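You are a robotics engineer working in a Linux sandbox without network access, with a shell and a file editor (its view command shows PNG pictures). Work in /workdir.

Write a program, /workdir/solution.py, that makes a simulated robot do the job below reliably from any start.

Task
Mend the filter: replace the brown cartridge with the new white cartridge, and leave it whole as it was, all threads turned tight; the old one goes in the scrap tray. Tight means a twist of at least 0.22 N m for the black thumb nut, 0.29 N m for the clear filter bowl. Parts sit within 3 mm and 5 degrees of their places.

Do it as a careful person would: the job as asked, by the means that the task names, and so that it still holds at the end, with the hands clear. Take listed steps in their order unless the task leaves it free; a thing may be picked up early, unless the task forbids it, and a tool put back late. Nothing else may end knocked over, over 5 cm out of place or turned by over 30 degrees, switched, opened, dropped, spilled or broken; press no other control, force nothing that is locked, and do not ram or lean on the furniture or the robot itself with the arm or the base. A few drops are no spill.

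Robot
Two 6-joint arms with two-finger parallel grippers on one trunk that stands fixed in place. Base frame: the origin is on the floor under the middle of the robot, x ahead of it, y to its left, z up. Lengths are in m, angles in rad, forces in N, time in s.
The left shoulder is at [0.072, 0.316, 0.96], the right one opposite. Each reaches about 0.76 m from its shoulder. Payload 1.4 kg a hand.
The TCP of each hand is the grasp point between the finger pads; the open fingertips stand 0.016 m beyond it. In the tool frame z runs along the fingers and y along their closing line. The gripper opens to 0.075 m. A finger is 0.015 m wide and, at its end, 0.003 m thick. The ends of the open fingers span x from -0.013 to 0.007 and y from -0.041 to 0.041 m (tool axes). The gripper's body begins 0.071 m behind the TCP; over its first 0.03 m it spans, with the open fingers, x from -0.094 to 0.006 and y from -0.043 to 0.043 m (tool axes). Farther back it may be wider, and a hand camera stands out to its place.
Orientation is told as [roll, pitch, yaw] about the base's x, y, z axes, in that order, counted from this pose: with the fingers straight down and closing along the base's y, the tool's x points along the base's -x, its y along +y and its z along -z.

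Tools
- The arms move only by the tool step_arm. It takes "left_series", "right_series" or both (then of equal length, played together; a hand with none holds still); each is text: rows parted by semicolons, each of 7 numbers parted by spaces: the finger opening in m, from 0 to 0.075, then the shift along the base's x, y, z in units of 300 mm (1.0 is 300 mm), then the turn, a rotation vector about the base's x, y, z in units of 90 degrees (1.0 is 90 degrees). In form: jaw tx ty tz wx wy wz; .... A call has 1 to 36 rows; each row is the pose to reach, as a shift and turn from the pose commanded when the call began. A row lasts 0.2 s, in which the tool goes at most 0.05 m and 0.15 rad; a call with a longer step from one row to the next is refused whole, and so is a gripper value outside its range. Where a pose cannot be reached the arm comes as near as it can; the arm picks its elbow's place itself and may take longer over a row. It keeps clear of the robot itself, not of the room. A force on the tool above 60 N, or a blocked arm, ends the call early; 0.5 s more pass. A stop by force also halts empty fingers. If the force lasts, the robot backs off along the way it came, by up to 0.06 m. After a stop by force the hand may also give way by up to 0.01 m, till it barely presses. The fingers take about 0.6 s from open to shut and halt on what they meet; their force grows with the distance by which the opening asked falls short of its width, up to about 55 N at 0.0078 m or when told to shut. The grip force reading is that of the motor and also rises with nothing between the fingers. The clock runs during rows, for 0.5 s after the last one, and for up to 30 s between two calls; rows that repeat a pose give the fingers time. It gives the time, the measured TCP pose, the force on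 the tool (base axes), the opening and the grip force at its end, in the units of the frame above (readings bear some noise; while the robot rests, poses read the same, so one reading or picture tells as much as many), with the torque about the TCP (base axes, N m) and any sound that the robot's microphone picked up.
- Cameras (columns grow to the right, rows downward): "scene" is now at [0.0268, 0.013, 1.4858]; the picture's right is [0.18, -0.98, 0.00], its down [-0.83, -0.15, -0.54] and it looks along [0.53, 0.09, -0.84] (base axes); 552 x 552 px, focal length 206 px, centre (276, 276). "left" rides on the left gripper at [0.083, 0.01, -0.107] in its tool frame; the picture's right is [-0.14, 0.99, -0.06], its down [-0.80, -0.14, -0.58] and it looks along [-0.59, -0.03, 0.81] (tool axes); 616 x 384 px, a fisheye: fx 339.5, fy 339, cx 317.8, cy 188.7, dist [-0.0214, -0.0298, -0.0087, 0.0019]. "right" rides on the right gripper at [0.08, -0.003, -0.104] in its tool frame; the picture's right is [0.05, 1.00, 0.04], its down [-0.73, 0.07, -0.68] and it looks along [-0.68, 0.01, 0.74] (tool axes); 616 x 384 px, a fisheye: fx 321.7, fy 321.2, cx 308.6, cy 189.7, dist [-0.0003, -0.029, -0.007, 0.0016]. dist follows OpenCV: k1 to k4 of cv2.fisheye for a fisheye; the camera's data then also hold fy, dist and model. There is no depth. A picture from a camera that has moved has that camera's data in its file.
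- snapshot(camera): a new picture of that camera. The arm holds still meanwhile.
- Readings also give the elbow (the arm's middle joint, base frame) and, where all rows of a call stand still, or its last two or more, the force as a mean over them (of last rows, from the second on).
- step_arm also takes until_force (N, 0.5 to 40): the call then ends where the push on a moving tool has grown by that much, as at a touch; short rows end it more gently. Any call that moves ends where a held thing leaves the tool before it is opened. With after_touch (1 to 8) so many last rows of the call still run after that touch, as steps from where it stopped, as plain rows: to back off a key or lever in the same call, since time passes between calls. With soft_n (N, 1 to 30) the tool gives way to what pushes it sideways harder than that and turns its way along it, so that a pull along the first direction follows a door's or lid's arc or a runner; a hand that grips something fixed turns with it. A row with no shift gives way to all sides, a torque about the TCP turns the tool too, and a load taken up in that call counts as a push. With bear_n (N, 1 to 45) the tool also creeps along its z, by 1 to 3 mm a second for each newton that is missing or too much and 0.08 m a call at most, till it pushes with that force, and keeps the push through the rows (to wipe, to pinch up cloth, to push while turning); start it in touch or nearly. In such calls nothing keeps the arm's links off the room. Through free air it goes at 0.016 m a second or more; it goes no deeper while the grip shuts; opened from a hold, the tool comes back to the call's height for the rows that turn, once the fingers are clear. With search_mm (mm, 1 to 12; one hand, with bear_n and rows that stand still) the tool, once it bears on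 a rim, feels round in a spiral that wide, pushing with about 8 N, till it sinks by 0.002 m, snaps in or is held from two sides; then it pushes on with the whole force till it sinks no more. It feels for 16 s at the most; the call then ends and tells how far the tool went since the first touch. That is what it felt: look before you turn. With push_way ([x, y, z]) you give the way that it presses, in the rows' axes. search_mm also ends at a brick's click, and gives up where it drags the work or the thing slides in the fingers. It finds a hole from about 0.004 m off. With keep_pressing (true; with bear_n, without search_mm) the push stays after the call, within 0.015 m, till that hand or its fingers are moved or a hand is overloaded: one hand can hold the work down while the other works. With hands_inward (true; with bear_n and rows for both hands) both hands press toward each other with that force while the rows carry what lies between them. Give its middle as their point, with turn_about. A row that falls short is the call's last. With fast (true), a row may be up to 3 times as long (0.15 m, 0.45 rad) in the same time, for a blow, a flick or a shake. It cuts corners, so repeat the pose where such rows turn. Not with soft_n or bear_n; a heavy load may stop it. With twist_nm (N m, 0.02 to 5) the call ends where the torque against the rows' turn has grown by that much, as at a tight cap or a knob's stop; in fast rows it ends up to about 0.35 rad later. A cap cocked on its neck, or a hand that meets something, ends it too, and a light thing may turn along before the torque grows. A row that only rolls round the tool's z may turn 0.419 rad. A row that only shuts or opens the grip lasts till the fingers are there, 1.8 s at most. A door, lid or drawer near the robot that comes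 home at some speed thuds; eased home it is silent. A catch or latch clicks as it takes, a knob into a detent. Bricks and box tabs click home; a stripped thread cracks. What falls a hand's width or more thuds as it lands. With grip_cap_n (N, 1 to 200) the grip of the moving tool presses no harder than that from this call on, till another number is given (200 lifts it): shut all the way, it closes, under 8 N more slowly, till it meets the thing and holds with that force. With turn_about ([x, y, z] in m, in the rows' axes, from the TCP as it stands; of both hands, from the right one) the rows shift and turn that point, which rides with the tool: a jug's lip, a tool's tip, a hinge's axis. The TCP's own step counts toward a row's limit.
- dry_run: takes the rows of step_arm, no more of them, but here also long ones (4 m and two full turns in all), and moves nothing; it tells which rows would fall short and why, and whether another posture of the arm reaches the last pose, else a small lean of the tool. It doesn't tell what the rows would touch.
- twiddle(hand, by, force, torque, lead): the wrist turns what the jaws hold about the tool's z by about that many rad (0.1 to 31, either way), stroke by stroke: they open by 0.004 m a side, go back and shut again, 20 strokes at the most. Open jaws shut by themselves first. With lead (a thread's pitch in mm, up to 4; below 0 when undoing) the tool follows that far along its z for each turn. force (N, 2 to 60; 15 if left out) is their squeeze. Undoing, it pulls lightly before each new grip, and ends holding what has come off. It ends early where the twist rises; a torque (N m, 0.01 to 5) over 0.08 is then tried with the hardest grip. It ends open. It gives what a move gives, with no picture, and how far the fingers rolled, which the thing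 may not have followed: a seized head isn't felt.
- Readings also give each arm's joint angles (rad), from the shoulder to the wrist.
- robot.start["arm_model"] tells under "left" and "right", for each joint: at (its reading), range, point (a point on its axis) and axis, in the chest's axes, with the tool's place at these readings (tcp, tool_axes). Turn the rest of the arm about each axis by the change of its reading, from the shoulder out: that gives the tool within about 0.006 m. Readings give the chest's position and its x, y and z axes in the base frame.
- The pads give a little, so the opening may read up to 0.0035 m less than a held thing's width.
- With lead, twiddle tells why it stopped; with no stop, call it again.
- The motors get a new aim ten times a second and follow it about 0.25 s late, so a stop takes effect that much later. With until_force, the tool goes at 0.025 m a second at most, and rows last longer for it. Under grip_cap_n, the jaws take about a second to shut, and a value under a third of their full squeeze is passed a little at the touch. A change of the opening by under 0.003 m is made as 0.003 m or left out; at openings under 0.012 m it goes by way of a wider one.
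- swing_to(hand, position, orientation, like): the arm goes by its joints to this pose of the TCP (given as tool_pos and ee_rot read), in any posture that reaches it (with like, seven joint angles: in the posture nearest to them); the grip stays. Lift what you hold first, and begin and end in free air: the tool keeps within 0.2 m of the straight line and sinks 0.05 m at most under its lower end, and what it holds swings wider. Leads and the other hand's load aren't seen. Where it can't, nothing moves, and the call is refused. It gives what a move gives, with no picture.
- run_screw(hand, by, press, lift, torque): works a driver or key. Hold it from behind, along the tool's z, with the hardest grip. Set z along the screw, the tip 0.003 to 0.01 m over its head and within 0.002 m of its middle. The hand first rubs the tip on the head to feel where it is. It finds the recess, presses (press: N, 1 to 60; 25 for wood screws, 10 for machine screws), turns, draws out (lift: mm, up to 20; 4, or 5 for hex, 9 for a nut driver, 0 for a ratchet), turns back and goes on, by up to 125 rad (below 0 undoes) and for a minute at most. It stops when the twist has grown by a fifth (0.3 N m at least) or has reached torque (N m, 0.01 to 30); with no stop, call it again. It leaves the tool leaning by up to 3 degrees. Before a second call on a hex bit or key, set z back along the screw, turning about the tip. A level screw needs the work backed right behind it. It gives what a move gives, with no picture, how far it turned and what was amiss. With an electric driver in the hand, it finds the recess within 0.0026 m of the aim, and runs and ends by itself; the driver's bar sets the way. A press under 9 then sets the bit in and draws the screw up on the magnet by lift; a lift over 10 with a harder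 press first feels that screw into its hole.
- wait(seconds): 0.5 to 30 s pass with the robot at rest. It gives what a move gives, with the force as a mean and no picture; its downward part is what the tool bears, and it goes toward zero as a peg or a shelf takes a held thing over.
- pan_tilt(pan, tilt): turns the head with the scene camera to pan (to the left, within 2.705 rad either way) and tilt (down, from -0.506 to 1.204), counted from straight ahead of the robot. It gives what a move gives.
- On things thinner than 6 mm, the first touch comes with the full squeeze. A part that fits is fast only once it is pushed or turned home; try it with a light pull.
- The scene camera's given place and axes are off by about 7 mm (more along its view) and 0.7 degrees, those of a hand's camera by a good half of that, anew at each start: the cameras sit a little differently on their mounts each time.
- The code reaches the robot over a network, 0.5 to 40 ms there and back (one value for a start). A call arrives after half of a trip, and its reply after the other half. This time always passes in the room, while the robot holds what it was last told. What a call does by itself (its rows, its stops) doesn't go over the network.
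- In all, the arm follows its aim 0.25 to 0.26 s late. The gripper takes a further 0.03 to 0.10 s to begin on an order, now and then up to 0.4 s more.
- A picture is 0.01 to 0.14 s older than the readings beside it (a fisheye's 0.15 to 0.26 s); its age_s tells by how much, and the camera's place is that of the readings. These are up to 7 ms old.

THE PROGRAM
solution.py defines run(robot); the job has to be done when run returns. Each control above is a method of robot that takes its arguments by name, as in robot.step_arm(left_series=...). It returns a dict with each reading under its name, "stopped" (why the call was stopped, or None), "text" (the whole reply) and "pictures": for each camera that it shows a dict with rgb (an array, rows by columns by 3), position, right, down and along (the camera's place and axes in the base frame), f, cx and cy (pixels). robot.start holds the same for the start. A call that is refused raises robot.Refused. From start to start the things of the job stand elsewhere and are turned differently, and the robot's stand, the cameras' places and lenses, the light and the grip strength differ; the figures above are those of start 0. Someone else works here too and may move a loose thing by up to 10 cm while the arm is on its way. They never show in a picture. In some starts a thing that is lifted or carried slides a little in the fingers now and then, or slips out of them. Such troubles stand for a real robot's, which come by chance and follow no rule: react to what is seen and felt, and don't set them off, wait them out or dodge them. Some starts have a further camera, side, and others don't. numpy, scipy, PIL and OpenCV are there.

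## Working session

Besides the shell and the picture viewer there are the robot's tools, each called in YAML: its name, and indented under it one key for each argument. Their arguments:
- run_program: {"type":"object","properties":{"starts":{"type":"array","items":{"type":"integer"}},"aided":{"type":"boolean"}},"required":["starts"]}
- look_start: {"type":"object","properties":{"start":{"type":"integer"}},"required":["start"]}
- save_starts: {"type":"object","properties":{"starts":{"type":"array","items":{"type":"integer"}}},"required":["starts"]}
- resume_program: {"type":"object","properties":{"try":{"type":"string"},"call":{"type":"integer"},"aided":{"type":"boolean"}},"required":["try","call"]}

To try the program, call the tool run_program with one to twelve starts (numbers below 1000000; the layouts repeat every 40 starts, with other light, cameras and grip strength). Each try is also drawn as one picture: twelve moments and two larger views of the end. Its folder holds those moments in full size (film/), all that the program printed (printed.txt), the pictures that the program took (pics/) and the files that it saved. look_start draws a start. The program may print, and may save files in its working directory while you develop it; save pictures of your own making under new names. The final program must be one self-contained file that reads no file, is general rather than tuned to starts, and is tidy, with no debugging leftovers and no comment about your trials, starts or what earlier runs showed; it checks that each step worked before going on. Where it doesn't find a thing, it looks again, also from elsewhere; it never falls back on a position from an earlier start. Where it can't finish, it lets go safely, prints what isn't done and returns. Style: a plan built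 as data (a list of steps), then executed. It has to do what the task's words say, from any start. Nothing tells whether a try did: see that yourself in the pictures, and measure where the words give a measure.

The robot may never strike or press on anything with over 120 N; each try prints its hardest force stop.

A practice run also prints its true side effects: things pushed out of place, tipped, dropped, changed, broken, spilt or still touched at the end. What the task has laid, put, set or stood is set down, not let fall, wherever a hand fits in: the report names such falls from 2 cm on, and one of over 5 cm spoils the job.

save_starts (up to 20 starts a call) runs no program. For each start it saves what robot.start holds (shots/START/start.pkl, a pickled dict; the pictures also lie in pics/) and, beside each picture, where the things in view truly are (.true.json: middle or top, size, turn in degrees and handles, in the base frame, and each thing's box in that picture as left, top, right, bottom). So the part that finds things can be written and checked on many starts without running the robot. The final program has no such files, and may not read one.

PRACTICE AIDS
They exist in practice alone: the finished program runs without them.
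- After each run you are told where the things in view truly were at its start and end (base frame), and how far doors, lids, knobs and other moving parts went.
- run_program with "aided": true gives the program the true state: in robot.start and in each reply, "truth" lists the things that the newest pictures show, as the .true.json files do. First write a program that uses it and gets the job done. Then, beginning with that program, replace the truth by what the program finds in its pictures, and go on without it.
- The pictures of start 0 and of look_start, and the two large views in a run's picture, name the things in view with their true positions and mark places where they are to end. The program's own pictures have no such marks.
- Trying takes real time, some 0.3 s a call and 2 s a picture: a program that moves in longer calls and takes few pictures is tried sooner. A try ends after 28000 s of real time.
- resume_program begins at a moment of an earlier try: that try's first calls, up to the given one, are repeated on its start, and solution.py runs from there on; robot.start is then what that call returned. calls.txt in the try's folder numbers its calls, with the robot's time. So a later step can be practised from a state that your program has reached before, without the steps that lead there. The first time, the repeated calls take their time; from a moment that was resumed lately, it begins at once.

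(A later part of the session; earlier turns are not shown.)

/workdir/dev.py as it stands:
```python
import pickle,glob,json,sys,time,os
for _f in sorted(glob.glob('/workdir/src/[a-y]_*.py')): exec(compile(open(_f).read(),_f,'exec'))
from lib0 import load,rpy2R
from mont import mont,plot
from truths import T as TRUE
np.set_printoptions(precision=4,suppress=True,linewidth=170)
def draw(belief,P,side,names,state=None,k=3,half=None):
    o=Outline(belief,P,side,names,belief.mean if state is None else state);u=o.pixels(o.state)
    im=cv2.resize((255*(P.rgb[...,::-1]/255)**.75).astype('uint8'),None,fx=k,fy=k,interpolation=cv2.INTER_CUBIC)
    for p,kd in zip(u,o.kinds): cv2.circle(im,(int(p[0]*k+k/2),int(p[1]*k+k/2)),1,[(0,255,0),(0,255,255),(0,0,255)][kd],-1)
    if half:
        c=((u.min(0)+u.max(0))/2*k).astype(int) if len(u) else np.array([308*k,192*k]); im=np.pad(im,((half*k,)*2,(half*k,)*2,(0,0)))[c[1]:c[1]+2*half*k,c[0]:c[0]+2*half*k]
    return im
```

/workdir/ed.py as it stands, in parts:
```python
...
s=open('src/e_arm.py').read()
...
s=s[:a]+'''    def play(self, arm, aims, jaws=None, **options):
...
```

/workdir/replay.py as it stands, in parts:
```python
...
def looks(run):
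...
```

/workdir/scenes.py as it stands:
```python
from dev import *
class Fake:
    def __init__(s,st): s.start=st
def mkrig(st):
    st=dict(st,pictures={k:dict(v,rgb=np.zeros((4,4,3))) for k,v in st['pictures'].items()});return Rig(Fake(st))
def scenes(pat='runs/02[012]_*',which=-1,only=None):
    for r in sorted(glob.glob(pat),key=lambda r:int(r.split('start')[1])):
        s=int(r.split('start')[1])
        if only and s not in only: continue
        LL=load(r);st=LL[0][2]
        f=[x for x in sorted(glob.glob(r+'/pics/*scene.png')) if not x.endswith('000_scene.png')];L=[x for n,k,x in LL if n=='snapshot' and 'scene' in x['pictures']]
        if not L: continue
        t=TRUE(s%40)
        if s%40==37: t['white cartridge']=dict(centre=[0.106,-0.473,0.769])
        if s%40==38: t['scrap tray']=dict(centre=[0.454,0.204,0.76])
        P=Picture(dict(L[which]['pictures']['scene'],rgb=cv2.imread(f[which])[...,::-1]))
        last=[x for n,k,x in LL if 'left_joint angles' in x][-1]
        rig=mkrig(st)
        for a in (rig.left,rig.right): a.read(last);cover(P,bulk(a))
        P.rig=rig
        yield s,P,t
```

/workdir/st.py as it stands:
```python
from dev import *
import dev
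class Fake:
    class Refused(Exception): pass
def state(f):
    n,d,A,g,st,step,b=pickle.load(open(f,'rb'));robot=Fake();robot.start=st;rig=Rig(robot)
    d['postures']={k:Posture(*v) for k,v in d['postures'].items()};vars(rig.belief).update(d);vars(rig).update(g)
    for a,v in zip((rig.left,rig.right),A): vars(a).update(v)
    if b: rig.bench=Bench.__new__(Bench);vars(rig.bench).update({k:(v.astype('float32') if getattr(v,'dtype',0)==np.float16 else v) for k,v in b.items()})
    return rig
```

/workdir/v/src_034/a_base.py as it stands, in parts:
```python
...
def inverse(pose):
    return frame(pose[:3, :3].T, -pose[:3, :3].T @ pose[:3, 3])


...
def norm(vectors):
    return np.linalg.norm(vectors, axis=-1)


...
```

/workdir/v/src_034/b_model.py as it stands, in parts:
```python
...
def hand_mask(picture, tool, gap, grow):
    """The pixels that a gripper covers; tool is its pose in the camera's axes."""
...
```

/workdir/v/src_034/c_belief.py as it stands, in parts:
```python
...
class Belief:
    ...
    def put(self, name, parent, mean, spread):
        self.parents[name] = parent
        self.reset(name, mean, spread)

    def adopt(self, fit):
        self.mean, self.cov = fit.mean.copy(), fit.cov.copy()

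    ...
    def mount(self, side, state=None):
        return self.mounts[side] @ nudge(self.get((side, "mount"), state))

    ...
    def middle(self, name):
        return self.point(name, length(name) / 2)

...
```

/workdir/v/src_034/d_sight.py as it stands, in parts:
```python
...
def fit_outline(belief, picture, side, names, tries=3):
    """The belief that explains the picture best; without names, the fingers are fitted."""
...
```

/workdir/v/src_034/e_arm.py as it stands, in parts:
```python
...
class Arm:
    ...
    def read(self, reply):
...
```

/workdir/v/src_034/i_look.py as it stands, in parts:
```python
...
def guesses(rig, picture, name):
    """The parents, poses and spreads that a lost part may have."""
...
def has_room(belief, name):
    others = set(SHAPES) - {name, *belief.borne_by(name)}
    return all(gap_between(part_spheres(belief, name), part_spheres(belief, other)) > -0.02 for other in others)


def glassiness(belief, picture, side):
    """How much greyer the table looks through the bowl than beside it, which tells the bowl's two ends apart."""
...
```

```bash
cd /workdir && awk '/^#/{n=substr($1,2)+0; if(n>=152&&n<=250)print}' runs/034_start16/out.txt | grep -v "choose_\|lay_down\|turn_up bowl" | sed 's/  */ /g; s/first [^ ]* //' | cut -c1-190 | head -50
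```

```text
#153 t369 search l bowl True 42 top 0.71/129 0.70/131 0.69/130 0.68/128 table [ 0.368 0.567 0.03 1.014 -1.208 -0. ] || bowl [0.342, 0.527, 0.77] y-49 t90
#155 t378 search l bowl True 42 top 0.44/182 0.43/177 0.42/183 0.38/185 table [ 0.361 0.565 0.028 -0.917 1.342 0. ] || bowl [0.342, 0.527, 0.77] y-49 t90
#157 t389 search l bowl True 56 top 0.75/110 0.75/110 0.69/108 0.69/108 table [ 0.371 0.569 0.028 1.014 -1.212 0. ] || bowl [0.342, 0.527, 0.77] y-49 t90
#159 t399 search l bowl True 42 top 0.62/189 0.45/186 0.39/177 0.38/187 table [ 0.358 0.557 0.031 -1.002 1.21 -0. ] || bowl [0.342, 0.527, 0.77] y-49 t90
#161 t409 search l bowl True 42 top 0.71/114 0.71/114 0.67/112 0.67/110 table [ 0.372 0.568 0.027 1.004 -1.205 0. ] || bowl [0.342, 0.527, 0.77] y-49 t90
#163 t419 search l bowl True 42 top 0.55/189 0.44/186 0.39/178 0.37/188 table [ 0.371 0.566 0.031 0.949 -1.217 0. ] || bowl [0.342, 0.527, 0.77] y-49 t90
#165 t429 look l bowl 0.65/217 [ 0.2 -0.8 1.3] || bowl [0.342, 0.527, 0.77] y-49 t90
#167 t431 look l bowl 0.62/121 [1.1 0.1 0.9] || bowl [0.342, 0.527, 0.77] y-49 t90
#171 t439 lower bowl -> 0.0006
#176 t445 search l bowl True 42 top 0.72/131 0.72/130 0.67/129 0.66/128 table [ 0.429 0.555 0.029 0.496 -1.49 0. ] || bowl [0.391, 0.531, 0.77] y-71 t90
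#178 t454 search l bowl True 42 top 0.65/185 0.56/186 0.42/181 0.37/171 table [ 0.415 0.55 0.03 -0.507 1.481 -0. ] || bowl [0.391, 0.531, 0.77] y-71 t90
#180 t465 search l bowl True 56 top 0.75/12 0.70/109 0.69/109 0.69/109 table [ 0.431 0.557 0.027 0.509 -1.487 -0. ] || bowl [0.391, 0.531, 0.77] y-71 t90
#182 t475 search l bowl True 42 top 0.65/184 0.56/186 0.40/173 0.36/46 table [ 0.415 0.551 0.031 -0.512 1.476 -0. ] || bowl [0.391, 0.531, 0.77] y-71 t90
#184 t486 search l bowl True 42 top 0.75/114 0.75/114 0.71/112 0.70/114 table [ 0.432 0.557 0.027 0.493 -1.484 0. ] || bowl [0.391, 0.531, 0.77] y-71 t90
#186 t494 search l bowl True 42 top 0.65/185 0.57/187 0.43/173 0.38/165 table [ 0.415 0.551 0.031 -0.515 1.475 -0. ] || bowl [0.391, 0.531, 0.77] y-71 t90
#192 t510 search l bowl True 42 top 0.70/148 0.67/148 0.66/147 0.64/146 table [ 0.43 0.556 0.029 0.512 -1.483 0. ] || bowl [0.391, 0.531, 0.77] y-71 t90
#194 t518 search l bowl True 42 top 0.67/184 0.61/185 0.47/173 0.38/171 table [ 0.415 0.552 0.031 -0.51 1.479 -0. ] || bowl [0.391, 0.531, 0.77] y-71 t90
#196 t528 search l bowl True 42 top 0.73/140 0.72/136 0.70/136 0.68/137 table [ 0.432 0.558 0.028 0.515 -1.478 0. ] || bowl [0.391, 0.531, 0.77] y-71 t90
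#198 t536 search l bowl True 42 top 0.64/184 0.56/187 0.45/173 0.37/176 table [ 0.415 0.553 0.031 -0.518 1.475 -0. ] || bowl [0.391, 0.531, 0.77] y-71 t90
#200 t546 search l bowl True 42 top 0.71/123 0.70/126 0.68/120 0.66/121 table [ 0.415 0.555 0.028 -0.527 1.48 -0. ] || bowl [0.391, 0.531, 0.77] y-71 t90
#202 t554 search l bowl True 56 top 0.65/221 0.65/218 0.64/223 0.47/218 table [ 0.413 0.55 0.032 -0.505 1.475 -0. ] || bowl [0.391, 0.531, 0.77] y-71 t90
#204 t567 look l bowl 0.60/212 [ 0.6 -1.6 -1.1] || bowl [0.391, 0.531, 0.77] y-71 t90
#206 t569 look l bowl 0.52/415 0.52/415 [ 0.3 -0.3 -0.0] || bowl [0.391, 0.531, 0.77] y-71 t90
#210 t577 TROUBLE Trouble('the bowl is not between the fingers') close_on<turn_up<<lambda><recover<take_off || head [0.304, 0.302, 0.8] y-48 t0 | nut [0.304, 0.302, 0.854] y29 t0 | bowl [0.3
#214 t582 take_stock -> None
#216 t584 search l bowl True 42 top 0.70/157 0.65/160 0.65/157 0.65/156 table [ 0.429 0.557 0.03 0.508 -1.488 0. ] || bowl [0.391, 0.531, 0.77] y-71 t90
#218 t594 search l bowl True 42 top 0.66/183 0.59/185 0.46/173 0.42/180 table [ 0.415 0.553 0.031 -0.521 1.472 -0. ] || bowl [0.391, 0.531, 0.77] y-71 t90
#220 t607 search l bowl True 56 top 0.70/102 0.69/100 0.69/100 0.59/101 table [ 0.43 0.56 0.029 0.518 -1.494 -0. ] || bowl [0.391, 0.531, 0.77] y-71 t90
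#222 t620 search l bowl True 42 top 0.64/184 0.57/187 0.45/174 0.37/48 table [ 0.415 0.553 0.031 -0.521 1.473 -0. ] || bowl [0.391, 0.531, 0.77] y-71 t90
#224 t633 search l bowl True 42 top 0.73/129 0.72/130 0.66/129 0.66/128 table [ 0.43 0.558 0.029 0.511 -1.489 0. ] || bowl [0.391, 0.531, 0.77] y-71 t90
#226 t644 search l bowl True 42 top 0.67/184 0.61/186 0.48/173 0.36/169 table [ 0.429 0.558 0.031 0.555 -1.494 -0. ] || bowl [0.391, 0.531, 0.77] y-71 t90
#228 t659 look l bowl 0.42/206 0.37/196 [ 0.6 -1.6 -0.7] || bowl [0.391, 0.531, 0.77] y-71 t90
#230 t662 look l bowl 0.29/229 0.29/225 FAIL [0.0 0.0 0.0] || bowl [0.391, 0.531, 0.77] y-71 t90
#236 t677 lower bowl -> 0.0013
#241 t686 search l bowl True 42 top 0.69/142 0.69/142 0.43/145 0.42/146 table [0.342 0.513 0. 0. 0. 0. ] || bowl [0.352, 0.502, 0.792] y125 t0
#243 t697 search l bowl True 42 top 0.76/188 0.76/188 0.36/183 0.33/215 table [0.342 0.512 0.002 0. 0. 0. ] || bowl [0.352, 0.502, 0.792] y125 t0
#243 t697 STEP 5 unscrew the thumb nut and set it aside real 1635 cpu 309 size 1.031 table 0.7422
#245 t712 look l head 0.69/514 [-0.3 -0.5 0.1] old[ 0.0 -0.1] nut[103.0] || head [0.304, 0.302, 0.8] y-48 t0 | nut [0.304, 0.302, 0.854] y29 t0
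#247 t715 look l head 0.70/630 [0.1 0.3 0.3] old[ 0.0 -0.1] nut[103.0] || head [0.304, 0.302, 0.8] y-48 t0 | nut [0.304, 0.302, 0.854] y29 t0
#248 t722 stroke nut 0.08>1.83 jaw 200.0 gap 26.3 rise 0.6 lag6 17 Tz -0.05 gf 55.8 off [-0.2 0.7] R [-0.1 -0.1 -0.1 -0.2 -0.4 1.2] [25.2]
#249 t722 look l head 0.65/558 [ 0.0 0.1 -0.5] old[ 0.0 -0.1] nut[103.6] || head [0.304, 0.301, 0.8] y-48 t0 | nut [0.304, 0.301, 0.854] y129 t0
#250 t729 stroke nut 0.08>1.83 jaw 20.0 gap 26.9 rise 1.1 lag6 12 Tz -0.10 gf 16.8 off [-0.2 1.5] R [-0.2 0.0 0.2 0.4 -1.7 4.0] [25.2]
```

```bash
cd /workdir && python mont.py /tmp/m.png 2 0.6 runs/034_start16/fit0176.jpg runs/034_start16/fit0178.jpg runs/034_start16/fit0226.jpg runs/034_start16/fit0230.jpg; cat t12.py; cat src/d_sight.py | sed -n 1,141p
```

```text
# replays bowl searches
from replay import *
from st import state
import dev
for run in sys.argv[1:]:
    if 'search l bowl' not in open(run+'/out.txt').read(): continue
    b=state(run+'/s4.pkl').bench
    for kw,get,T in looks(run):
        if kw['kind']!='search' or kw['name']!='bowl': continue
        rig,P=get();rig.bench=b;arm=getattr(rig,kw['side']);B=rig.belief
        P.covered|=hand_mask(P,inverse(B.mount(arm.side)),arm.gap,3)
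        dev.take_picture=lambda *a:P
        ok=dev.search(rig,arm,'bowl');t=T['clear filter bowl']
        print(run[5:],kw['n'],ok,'err',np.round((B.middle('bowl')-t['centre'])*1e3),t['tilt'],'glass %.3f'%dev.glassiness(B,P,arm.side),flush=True)
# --------------------------------------------------------------------------
# Fitting the shapes' edges to a hand camera's picture
# --------------------------------------------------------------------------

BLUENESS = np.array([-0.6, -0.4, 1.0], np.float32)
DARKNESS = np.array([-0.35, -0.45, -0.2], np.float32)
ANY, BLUER, DARKER = range(3)  # what changes across an edge, along its normal

Fit = namedtuple("Fit", "score mean cov count")


def edge_response(kind, across, along):
    """How much the tone's gradients across and along an edge look like its kind, 0 to 1."""
    if kind == ANY:
        strength = norm(across) - norm(along)
    else:
        channel = BLUENESS if kind == BLUER else DARKNESS
        strength = (2.5 if kind == BLUER else 1.5) * (across @ channel - np.abs(along @ channel))
    strength = np.maximum(strength, 0) ** 2
    return strength / (strength + 0.05 ** 2)


class Outline:
    """The edges that the camera should see, as a function of the belief's state."""

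    def __init__(self, belief, picture, side, names, state):
        self.picture, self.state = picture, state
        gap = belief.postures[side].gap

        def placed(at, which=names):
            if not which:
                return inverse(belief.mount(side, at))[None]
            back, size = inverse(belief.camera(side, at)), frame(EYE * belief.get("size", at))
            return np.array([back @ belief.pose(name, at) @ size for name in which])

        keys = belief.lineage(side).union(*map(belief.lineage, names)) if names else [(side, "mount")]
        poses, slopes = belief.slope(placed, keys, state)
        parts = dict(zip(SHAPES, placed(state, SHAPES)))
        edges = part_edges(names, parts, picture.focal[0]) if names else finger_edges(gap)
        points = np.c_[edges.points, np.ones(len(edges.points))]
        seen = np.einsum("nij,nj->ni", poses[edges.owner, :3], points)
        tangents = np.einsum("nij,nj->ni", poses[edges.owner, :3, :3], edges.tangents)
        pixels = picture.pixels(seen)
        run = picture.pixels(seen + 1e-3 * tangents) - pixels
        normals = unit(run)[:, ::-1] * [1, -1]
        keep = picture.shows(pixels) & (seen[:, 2] > 0.02)
        ahead, behind = pixels + 1.5 * normals, pixels - 1.5 * normals
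        if names:
            hidden = picture.covered > 0
            keep &= sample(hidden.astype(np.float32), pixels[None])[0] < 0.5
            ahead, behind = (cast(parts, picture.rays(at))[1] for at in (ahead, behind))
            blue = (ahead == BLUE) * 1 - (behind == BLUE)
            dark = np.isin(ahead, (BLACK, BROWN)) * 1 - np.isin(behind, (BLACK, BROWN))
            worth = np.where(ahead == behind, 0.4, 1.0)
        else:
            hidden = hand_mask(picture, poses[0], gap, 0)
            inside = cv2.GaussianBlur(hidden.astype(np.float32), (0, 0), 2)
            dark = np.sign(sample(inside, ahead[None]) - sample(inside, behind[None]))[0]
            blue, worth, hidden = 0 * dark, np.abs(dark), hidden & False
        normals *= np.where(np.where(blue != 0, blue, dark) < 0, -1, 1)[:, None]
        worth = worth * np.minimum(1, norm(run) * norm(seen) / (1e-3 * picture.focal[0]))
        self.hidden, self.owner = hidden, edges.owner[keep]
        self.kinds = np.where(blue != 0, BLUER, np.where(dark != 0, DARKER, ANY))[keep]
        self.seen, self.normals, self.worth = seen[keep], normals[keep], worth[keep]
        self.motion = np.einsum("nijs,nj->nis", slopes[self.owner, :3], points[keep])
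        lens = np.stack([picture.pixels(self.seen + 1e-5 * axis) - pixels[keep] for axis in EYE], -1) / 1e-5
        self.flow = lens @ self.motion

    def pixels(self, state):
        return self.picture.pixels(self.seen + self.motion @ (state - self.state))

    def shifts(self, reach, count):
        """The best few shifts of the whole outline over the picture."""
        pixels = self.pixels(self.state).round().astype(int)
        low, high = np.maximum(pixels.min(0) - reach, 0), pixels.max(0) + reach + 1
        window = np.s_[low[1]:high[1], low[0]:high[0]]
        down, right = np.gradient(cv2.GaussianBlur(self.picture.tone[window], (0, 0), 0.8), axis=(0, 1))
        octants = np.round(heading(self.normals.T) * 8 / np.pi).astype(int) % np.where(self.kinds == ANY, 8, 16)
        total = np.zeros((2 * reach + 1, 2 * reach + 1), np.float32)
        for kind, octant in set(zip(self.kinds, octants)):
            cos, sin = np.float32([np.cos(octant * np.pi / 8), np.sin(octant * np.pi / 8)])
            response = edge_response(kind, cos * right + sin * down, cos * down - sin * right)
            response[self.hidden[window]] = 0.15
            response = np.pad(cv2.dilate(response, np.ones((3, 3))), reach, constant_values=0.15)
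            for i in np.flatnonzero((self.kinds == kind) & (octants == octant)):
                x, y = pixels[i] - low
                total += response[y:y + 2 * reach + 1, x:x + 2 * reach + 1] * self.worth[i] * (1 + (kind != ANY))
        total = cv2.GaussianBlur(total, (0, 0), 1.0)
        peaks = np.argwhere(total == cv2.dilate(total, np.ones((9, 9))))
        return peaks[np.argsort(-total[tuple(peaks.T)])[:count], ::-1] - reach

    def match(self, state, slack):
        """How far each edge lies from the picture's, in pixels, and how well that one suits it."""
        steps = np.arange(-2.5 * slack - 2, 2.5 * slack + 2.1, 0.5)
        lines = self.pixels(state)[:, None] + steps[:, None] * self.normals[:, None]
        aside = (self.normals[:, ::-1] * [1, -1])[:, None]
        before, middle, after = (sample(self.picture.tone, lines + k * aside) for k in (-1, 0, 1))
        tone = (before + middle + after) / 3
        across, along = 2 * np.gradient(tone, axis=1), (after - before) / 2
        suits = np.zeros(across.shape[:2])
        for kind in (ANY, BLUER, DARKER):
            suits[self.kinds == kind] = edge_response(kind, across[self.kinds == kind], along[self.kinds == kind])
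        contrast = cv2.GaussianBlur(norm(across * np.exp(tone)), (5, 1), 1.0)
        rise, fall = contrast[:, 1:-1] - contrast[:, :-2], contrast[:, 1:-1] - contrast[:, 2:]
        appeal = suits[:, 1:-1] * contrast[:, 1:-1] ** 0.3 * ((rise >= 0) & (fall > 0))
        rows, best = np.arange(len(appeal)), (appeal * np.exp(-0.5 * (steps[1:-1] / (1.5 * slack)) ** 2)).argmax(1)
        rise, fall = rise[rows, best], fall[rows, best]
        errors = steps[best + 1] + 0.25 * np.clip((rise - fall) / (rise + fall + 1e-9), -1, 1)
        return errors, suits[rows, best + 1] * (appeal[rows, best] > 0)

    def refine(self, belief, state, slacks):
        slopes = np.einsum("ni,nis->ns", self.normals, self.flow)
        for slack in slacks:
            errors, suits = self.match(state, slack)
            trust = self.worth * suits / (1 + (errors / slack) ** 2) ** 2
            state, cov = belief.posterior(state, slopes, errors, trust / max(slack, 1.5) ** 2)
        score = (self.worth * suits * np.exp(-0.5 * errors ** 2)).sum() / self.worth.sum()
        return Fit(score, state, cov, self.worth.sum())


def fit_outline(belief, picture, side, names, tries=3):
    """The belief that explains the picture best; without names, the fingers are fitted."""
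    outline = Outline(belief, picture, side, names, belief.mean)
    best = Fit(0.0, belief.mean, belief.cov, outline.worth.sum())
    if best.count < 10:
        return best
    flow = outline.flow.mean(0)
    doubt = np.sqrt(np.linalg.eigvalsh(flow @ belief.cov @ flow.T).max())
    for shift in outline.shifts(int(np.clip(4 * doubt, 5, 220)), tries):
        state = belief.posterior(belief.mean, flow, shift, np.ones(2))[0]
        for slacks in ((3, 3, 2, 2, 1.5), (1.5, 1, 1, 0.8, 0.8)):
            near = Outline(belief, picture, side, names, state)
            if near.worth.sum() < max(10, 0.4 * outline.worth.sum()):
                break
            fit = near.refine(belief, state, slacks)
            state = fit.mean
        else:
            best = max(best, fit, key=lambda each: each.score)
    return best
```

View /tmp/m.png

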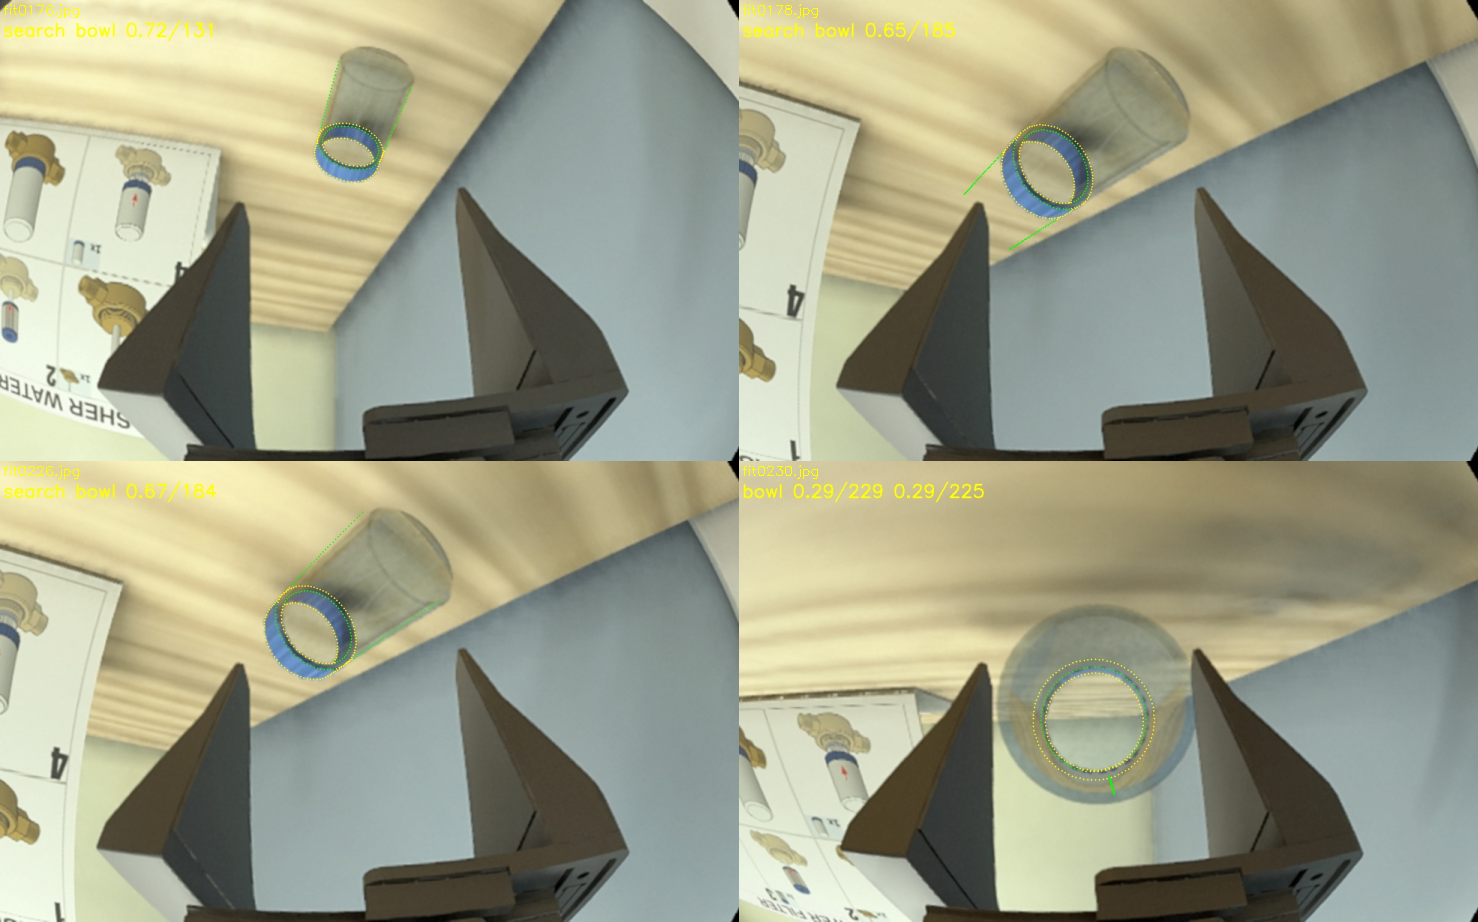

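```bash
cd /workdir && cat > t16.py <<'E'
from replay import *
from st import state
import dev
out=[]
for run in sys.argv[2:]:
    if 'search l bowl' not in open(run+'/out.txt').read(): continue
    import glob
    b=state(sorted(glob.glob(run+'/s[4-9].pkl')+glob.glob(run+'/s1[0-2].pkl'))[0]).bench
    for kw,get,T in looks(run):
        if kw['kind']!='search' or kw['name']!='bowl': continue
        rig,P=get();rig.bench=b;arm=getattr(rig,kw['side']);B=rig.belief
        P.covered|=hand_mask(P,inverse(B.mount(arm.side)),arm.gap,3)
        P.covered = cv2.dilate(P.covered, np.ones((7, 7)))
        t=T['clear filter bowl'];rows=[]
        for parent,six,spread in guesses(rig,P,'bowl'):
            tr=deepcopy(B);tr.put('bowl',parent,six,spread);fit=fit_outline(tr,P,arm.side,['bowl'],tries=2);tr.adopt(fit)
            if parent!='head' and not has_room(tr,'bowl'): continue
            rows.append((norm(tr.middle('bowl')-t['centre'])<0.025,fit.score*fit.count/(fit.count+15),glassiness(tr,P,arm.side)))
        rows=np.array(rows)
        f=lambda r,w:r[np.argmax(r[:,1]+w*r[:,2]),1:].round(2) if len(r) else None
        print(run[5:],kw['n'],t['tilt'],'good',f(rows[rows[:,0]>0],2),'bad',f(rows[rows[:,0]==0],1),f(rows[rows[:,0]==0],3),flush=True)
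E
grep -l "search l bowl" runs/0[23]*/out.txt; (timeout 550 python t16.py x runs/034_start16 > /tmp/a.txt 2>&1 &) ; timeout 550 python t16.py x $(grep -l "search l bowl" runs/03*/out.txt | xargs -n1 dirname | grep -v 034_start16); cat /tmp/a.txt
```

```text
runs/025_start0/out.txt
runs/027_start5/out.txt
runs/028_start37/out.txt
runs/028_start7/out.txt
runs/031_start7/out.txt
runs/032_start7/out.txt
runs/033_start7/out.txt
runs/034_start16/out.txt
031_start7 320 90 good [0.67 0.13] bad [0.63 0.03] [0.63 0.03]
031_start7 322 90 good [0.65 0.14] bad [0.65 0.06] [0.49 0.13]
031_start7 324 90 good [0.64 0.15] bad [ 0.6  -0.03] [0.26 0.11]
031_start7 326 90 good [0.62 0.13] bad [0.65 0.06] [0.44 0.15]
031_start7 328 90 good [0.66 0.12] bad [0.63 0.04] [0.63 0.04]
031_start7 330 90 good [0.61 0.13] bad [0.69 0.01] [0.45 0.14]
031_start7 336 90 good [0.69 0.13] bad [0.64 0.03] [0.64 0.03]
031_start7 338 90 good [0.65 0.14] bad [0.65 0.06] [0.48 0.13]
031_start7 344 90 good [0.64 0.12] bad [0.62 0.03] [0.62 0.03]
031_start7 346 90 good [0.56 0.11] bad [0.58 0.01] [0.58 0.01]
031_start7 359 90 good [0.63 0.12] bad [0.6  0.03] [0.6  0.03]
034_start16 88 90 good [0.72 0.07] bad [0.6  0.01] [0.6  0.01]
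034_start16 90 90 good [0.82 0.11] bad [0.72 0.  ] [0.72 0.  ]
034_start16 107 90 good [0.73 0.12] bad [ 0.58 -0.02] [ 0.58 -0.02]
034_start16 109 90 good [0.75 0.13] bad [0.62 0.  ] [0.62 0.  ]
034_start16 122 90 good [0.72 0.11] bad [0.61 0.01] [0.61 0.01]
034_start16 124 90 good [0.7  0.13] bad [0.65 0.01] [0.37 0.12]
034_start16 138 90 good [0.72 0.13] bad [ 0.59 -0.02] [ 0.59 -0.02]
034_start16 140 90 good [0.7  0.12] bad [0.65 0.02] [0.65 0.02]
034_start16 153 90 good [0.63 0.13] bad [0.61 0.03] [0.61 0.03]
```

```bash
cd /workdir && sed -i "s/if kw\['kind'\]!='search' or kw\['name'\]!='bowl': continue/if kw['kind']!='search' or kw['name']!='bowl' or (sys.argv[1]!='x' and str(kw['n']) not in sys.argv[1].split(',')): continue/" t16.py; export OMP_NUM_THREADS=1 OPENBLAS_NUM_THREADS=1; time timeout 550 python t16.py 155,159,178,200,202,226,241,243 runs/034_start16; ps aux --sort=-%cpu | head -4 | cut -c1-150
```

```text
034_start16 155 90 good [0.4  0.07] bad [0.41 0.09] [0.41 0.09]
034_start16 159 90 good [0.36 0.15] bad [0.57 0.09] [0.57 0.09]
034_start16 178 90 good [0.52 0.08] bad [0.6  0.02] [0.3  0.14]
034_start16 200 90 good [0.54 0.08] bad [0.63 0.07] [0.63 0.07]
034_start16 202 90 good [0.36 0.09] bad [0.61 0.03] [0.61 0.03]
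034_start16 226 90 good [0.56 0.11] bad [0.62 0.01] [0.33 0.14]
034_start16 241 0 good [0.63 0.11] bad [0.39 0.13] [0.39 0.13]
034_start16 243 0 good [0.7  0.09] bad [0.31 0.14] [0.31 0.14]
USER       PID %CPU %MEM    VSZ   RSS TTY      STAT START   TIME COMMAND
root         1  0.3  0.3  66196 14128 ?        S<Ll Jan04   2:04 /process_api --firecracker-init --addr 0.0.0.0:2024 --max-ws-buffer-size 32768 --bloc
root     10231  0.1  0.0      0     0 ?        I    03:13   0:01 [kdamond.0]
real	1m5.162s
user	1m4.974s
sys	0m0.140s
```

```bash
cd /workdir && python mont.py /tmp/m.png 2 0.6 runs/034_start16/fit0155.jpg runs/034_start16/fit0159.jpg runs/034_start16/fit0200.jpg runs/034_start16/fit0202.jpg; sed -n 39,154p src/b_model.py
```

```text
Edges = namedtuple("Edges", "owner points tangents")


def length(name):
    return SHAPES[name][-1].high


def line_samples(start, end, spacing):
    count = max(1, int(round(norm(end - start) / spacing)))
    steps = (np.arange(count)[:, None] + 0.5) / count
    return start + steps * (end - start), np.tile(unit(end - start), (count, 1))


def solid_edges(solid, eye, spacing):
    """Points and tangents on a solid's rims and on its outline as seen from eye."""
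    pieces = []
    if solid.sides:
        angles = np.arange(solid.sides + 1) * 2 * np.pi / solid.sides
    else:
        eye = apply(inverse(solid.frame), eye)
        reach = norm(eye[:2])
        angles = heading(eye) + np.arccos(min(1.0, solid.radius / reach)) * np.array([-1, 1])
    corners = solid.radius * np.c_[np.cos(angles), np.sin(angles), 0 * angles]
    for corner in corners[:solid.sides or 2]:
        pieces.append(line_samples(corner + UP * solid.low, corner + UP * solid.high, spacing))
    for height in () if solid.colour == GLASS else (solid.low, solid.high):
        if solid.sides:
            pieces += [line_samples(a + UP * height, b + UP * height, spacing) for a, b in zip(corners, corners[1:])]
            continue
        for radius in filter(None, (solid.radius, solid.bore)):
            around = np.linspace(0, 2 * np.pi, max(8, int(2 * np.pi * radius / spacing)), endpoint=False)
            ring = np.c_[np.cos(around), np.sin(around), 0 * around]
            pieces.append((ring * radius + UP * height, np.cross(UP, ring)))
    points, tangents = map(np.vstack, zip(*pieces))
    return apply(solid.frame, points), tangents @ solid.frame[:3, :3].T


def solid_hits(solid, eye, rays):
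    """How far along each ray from eye the solid is met, inf where it is not."""
    eye, rays = apply(inverse(solid.frame), eye), rays @ solid.frame[:3, :3] + 1e-12
    nearest = np.full(len(rays), np.inf)
    angles = (np.arange(solid.sides) + 0.5) * 2 * np.pi / max(solid.sides, 1)
    normals = np.c_[np.cos(angles), np.sin(angles)]
    apothem = solid.radius * np.cos(np.pi / solid.sides) if solid.sides else solid.radius

    def width(at):
        return (at[:, :2] @ normals.T).max(1) if solid.sides else norm(at[:, :2])

    depths = [(height - eye[2]) / rays[:, 2] for height in (solid.low, solid.high)]
    depths += [(apothem - eye[:2] @ normal) / (rays[:, :2] @ normal) for normal in normals]
    if not solid.sides:
        a, b = (rays[:, :2] ** 2).sum(1), rays[:, :2] @ eye[:2]
        for radius, side in ((solid.radius, -1), (solid.bore, 1)):
            square = b * b - a * (eye[:2] @ eye[:2] - radius ** 2)
            depths.append(np.where(square > 0, (side * np.sqrt(np.abs(square)) - b) / a, -1))
    for depth in depths:
        at = eye + rays * depth[:, None]
        across = width(at)
        on = ((depth > 0) & (across <= apothem + 1e-7) & (across >= solid.bore - 1e-7)
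              & (at[:, 2] >= solid.low - 1e-7) & (at[:, 2] <= solid.high + 1e-7))
        nearest = np.where(on, np.minimum(nearest, depth), nearest)
    return nearest


def cast(placed, rays):
    """The depth and colour of what each ray meets; placed maps parts into the camera's axes."""
    depth, colour = np.full(len(rays), np.inf), np.full(len(rays), NOTHING)
    for name, pose in placed.items():
        back = np.linalg.inv(pose)
        for solid in SHAPES[name]:
            if solid.colour != GLASS:
                hit = solid_hits(solid, back[:3, 3], rays @ back[:3, :3].T)
                colour[hit < depth] = solid.colour
                depth = np.minimum(depth, hit)
    return depth, colour


def part_edges(names, placed, focal):
    """Those edges of some parts that no part hides, about three pixels apart."""
    found = []
    for owner, name in enumerate(names):
        pose = placed[name]
        eye = np.linalg.inv(pose)[:3, 3]
        for solid in SHAPES[name]:
            points, tangents = solid_edges(solid, eye, 3 * norm(eye) / focal)
            found.append((np.full(len(points), owner), points, tangents, apply(pose, points)))
    owner, points, tangents, seen = map(np.concatenate, zip(*found))
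    visible = cast(placed, unit(seen))[0] > norm(seen) - 0.0012
    return Edges(owner[visible], points[visible], tangents[visible])


def finger_points(points, side, gap):
    return (points + [0, gap / 2, 0]) * [1, side, 1]


def finger_edges(gap):
    lines = [finger_points(outline, side, gap) for side in (1, -1)
             for outline in (FINGER_BACK, FINGER_PAD[1:], np.array([FINGER_BACK[0], FINGER_PAD[0]]))]
    pieces = [line_samples(a, b, 0.0015) for line in lines for a, b in zip(line, line[1:])]
    points, tangents = map(np.vstack, zip(*pieces))
    return Edges(np.zeros(len(points), int), points, tangents)


def hand_mask(picture, tool, gap, grow):
    """The pixels that a gripper covers; tool is its pose in the camera's axes."""
    mask = np.zeros(picture.rgb.shape[:2], np.uint8)
    tip = np.vstack([FINGER_BACK[:2], FINGER_PAD[:3], FINGER_BACK[1] * [1, 0, 1]])
    wedge = np.vstack([FINGER_BACK[1:], FINGER_PAD[2:], FINGER_BACK[1:] * [1, 0, 1]])
    blocks = [finger_points(block, side, gap) for side in (1, -1) for block in (tip, wedge, FINGER_ROOT)]
    for block in blocks + [RAIL]:
        seen = apply(tool, (block[:, None] + block[None]).reshape(-1, 3) / 2)
        if seen[:, 2].min() > 0:
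            cv2.fillConvexPoly(mask, cv2.convexHull(picture.pixels(seen).round().astype(np.int32)), 1)
    return cv2.dilate(mask, cv2.getStructuringElement(cv2.MORPH_ELLIPSE, (2 * grow + 1, 2 * grow + 1))) > 0
```

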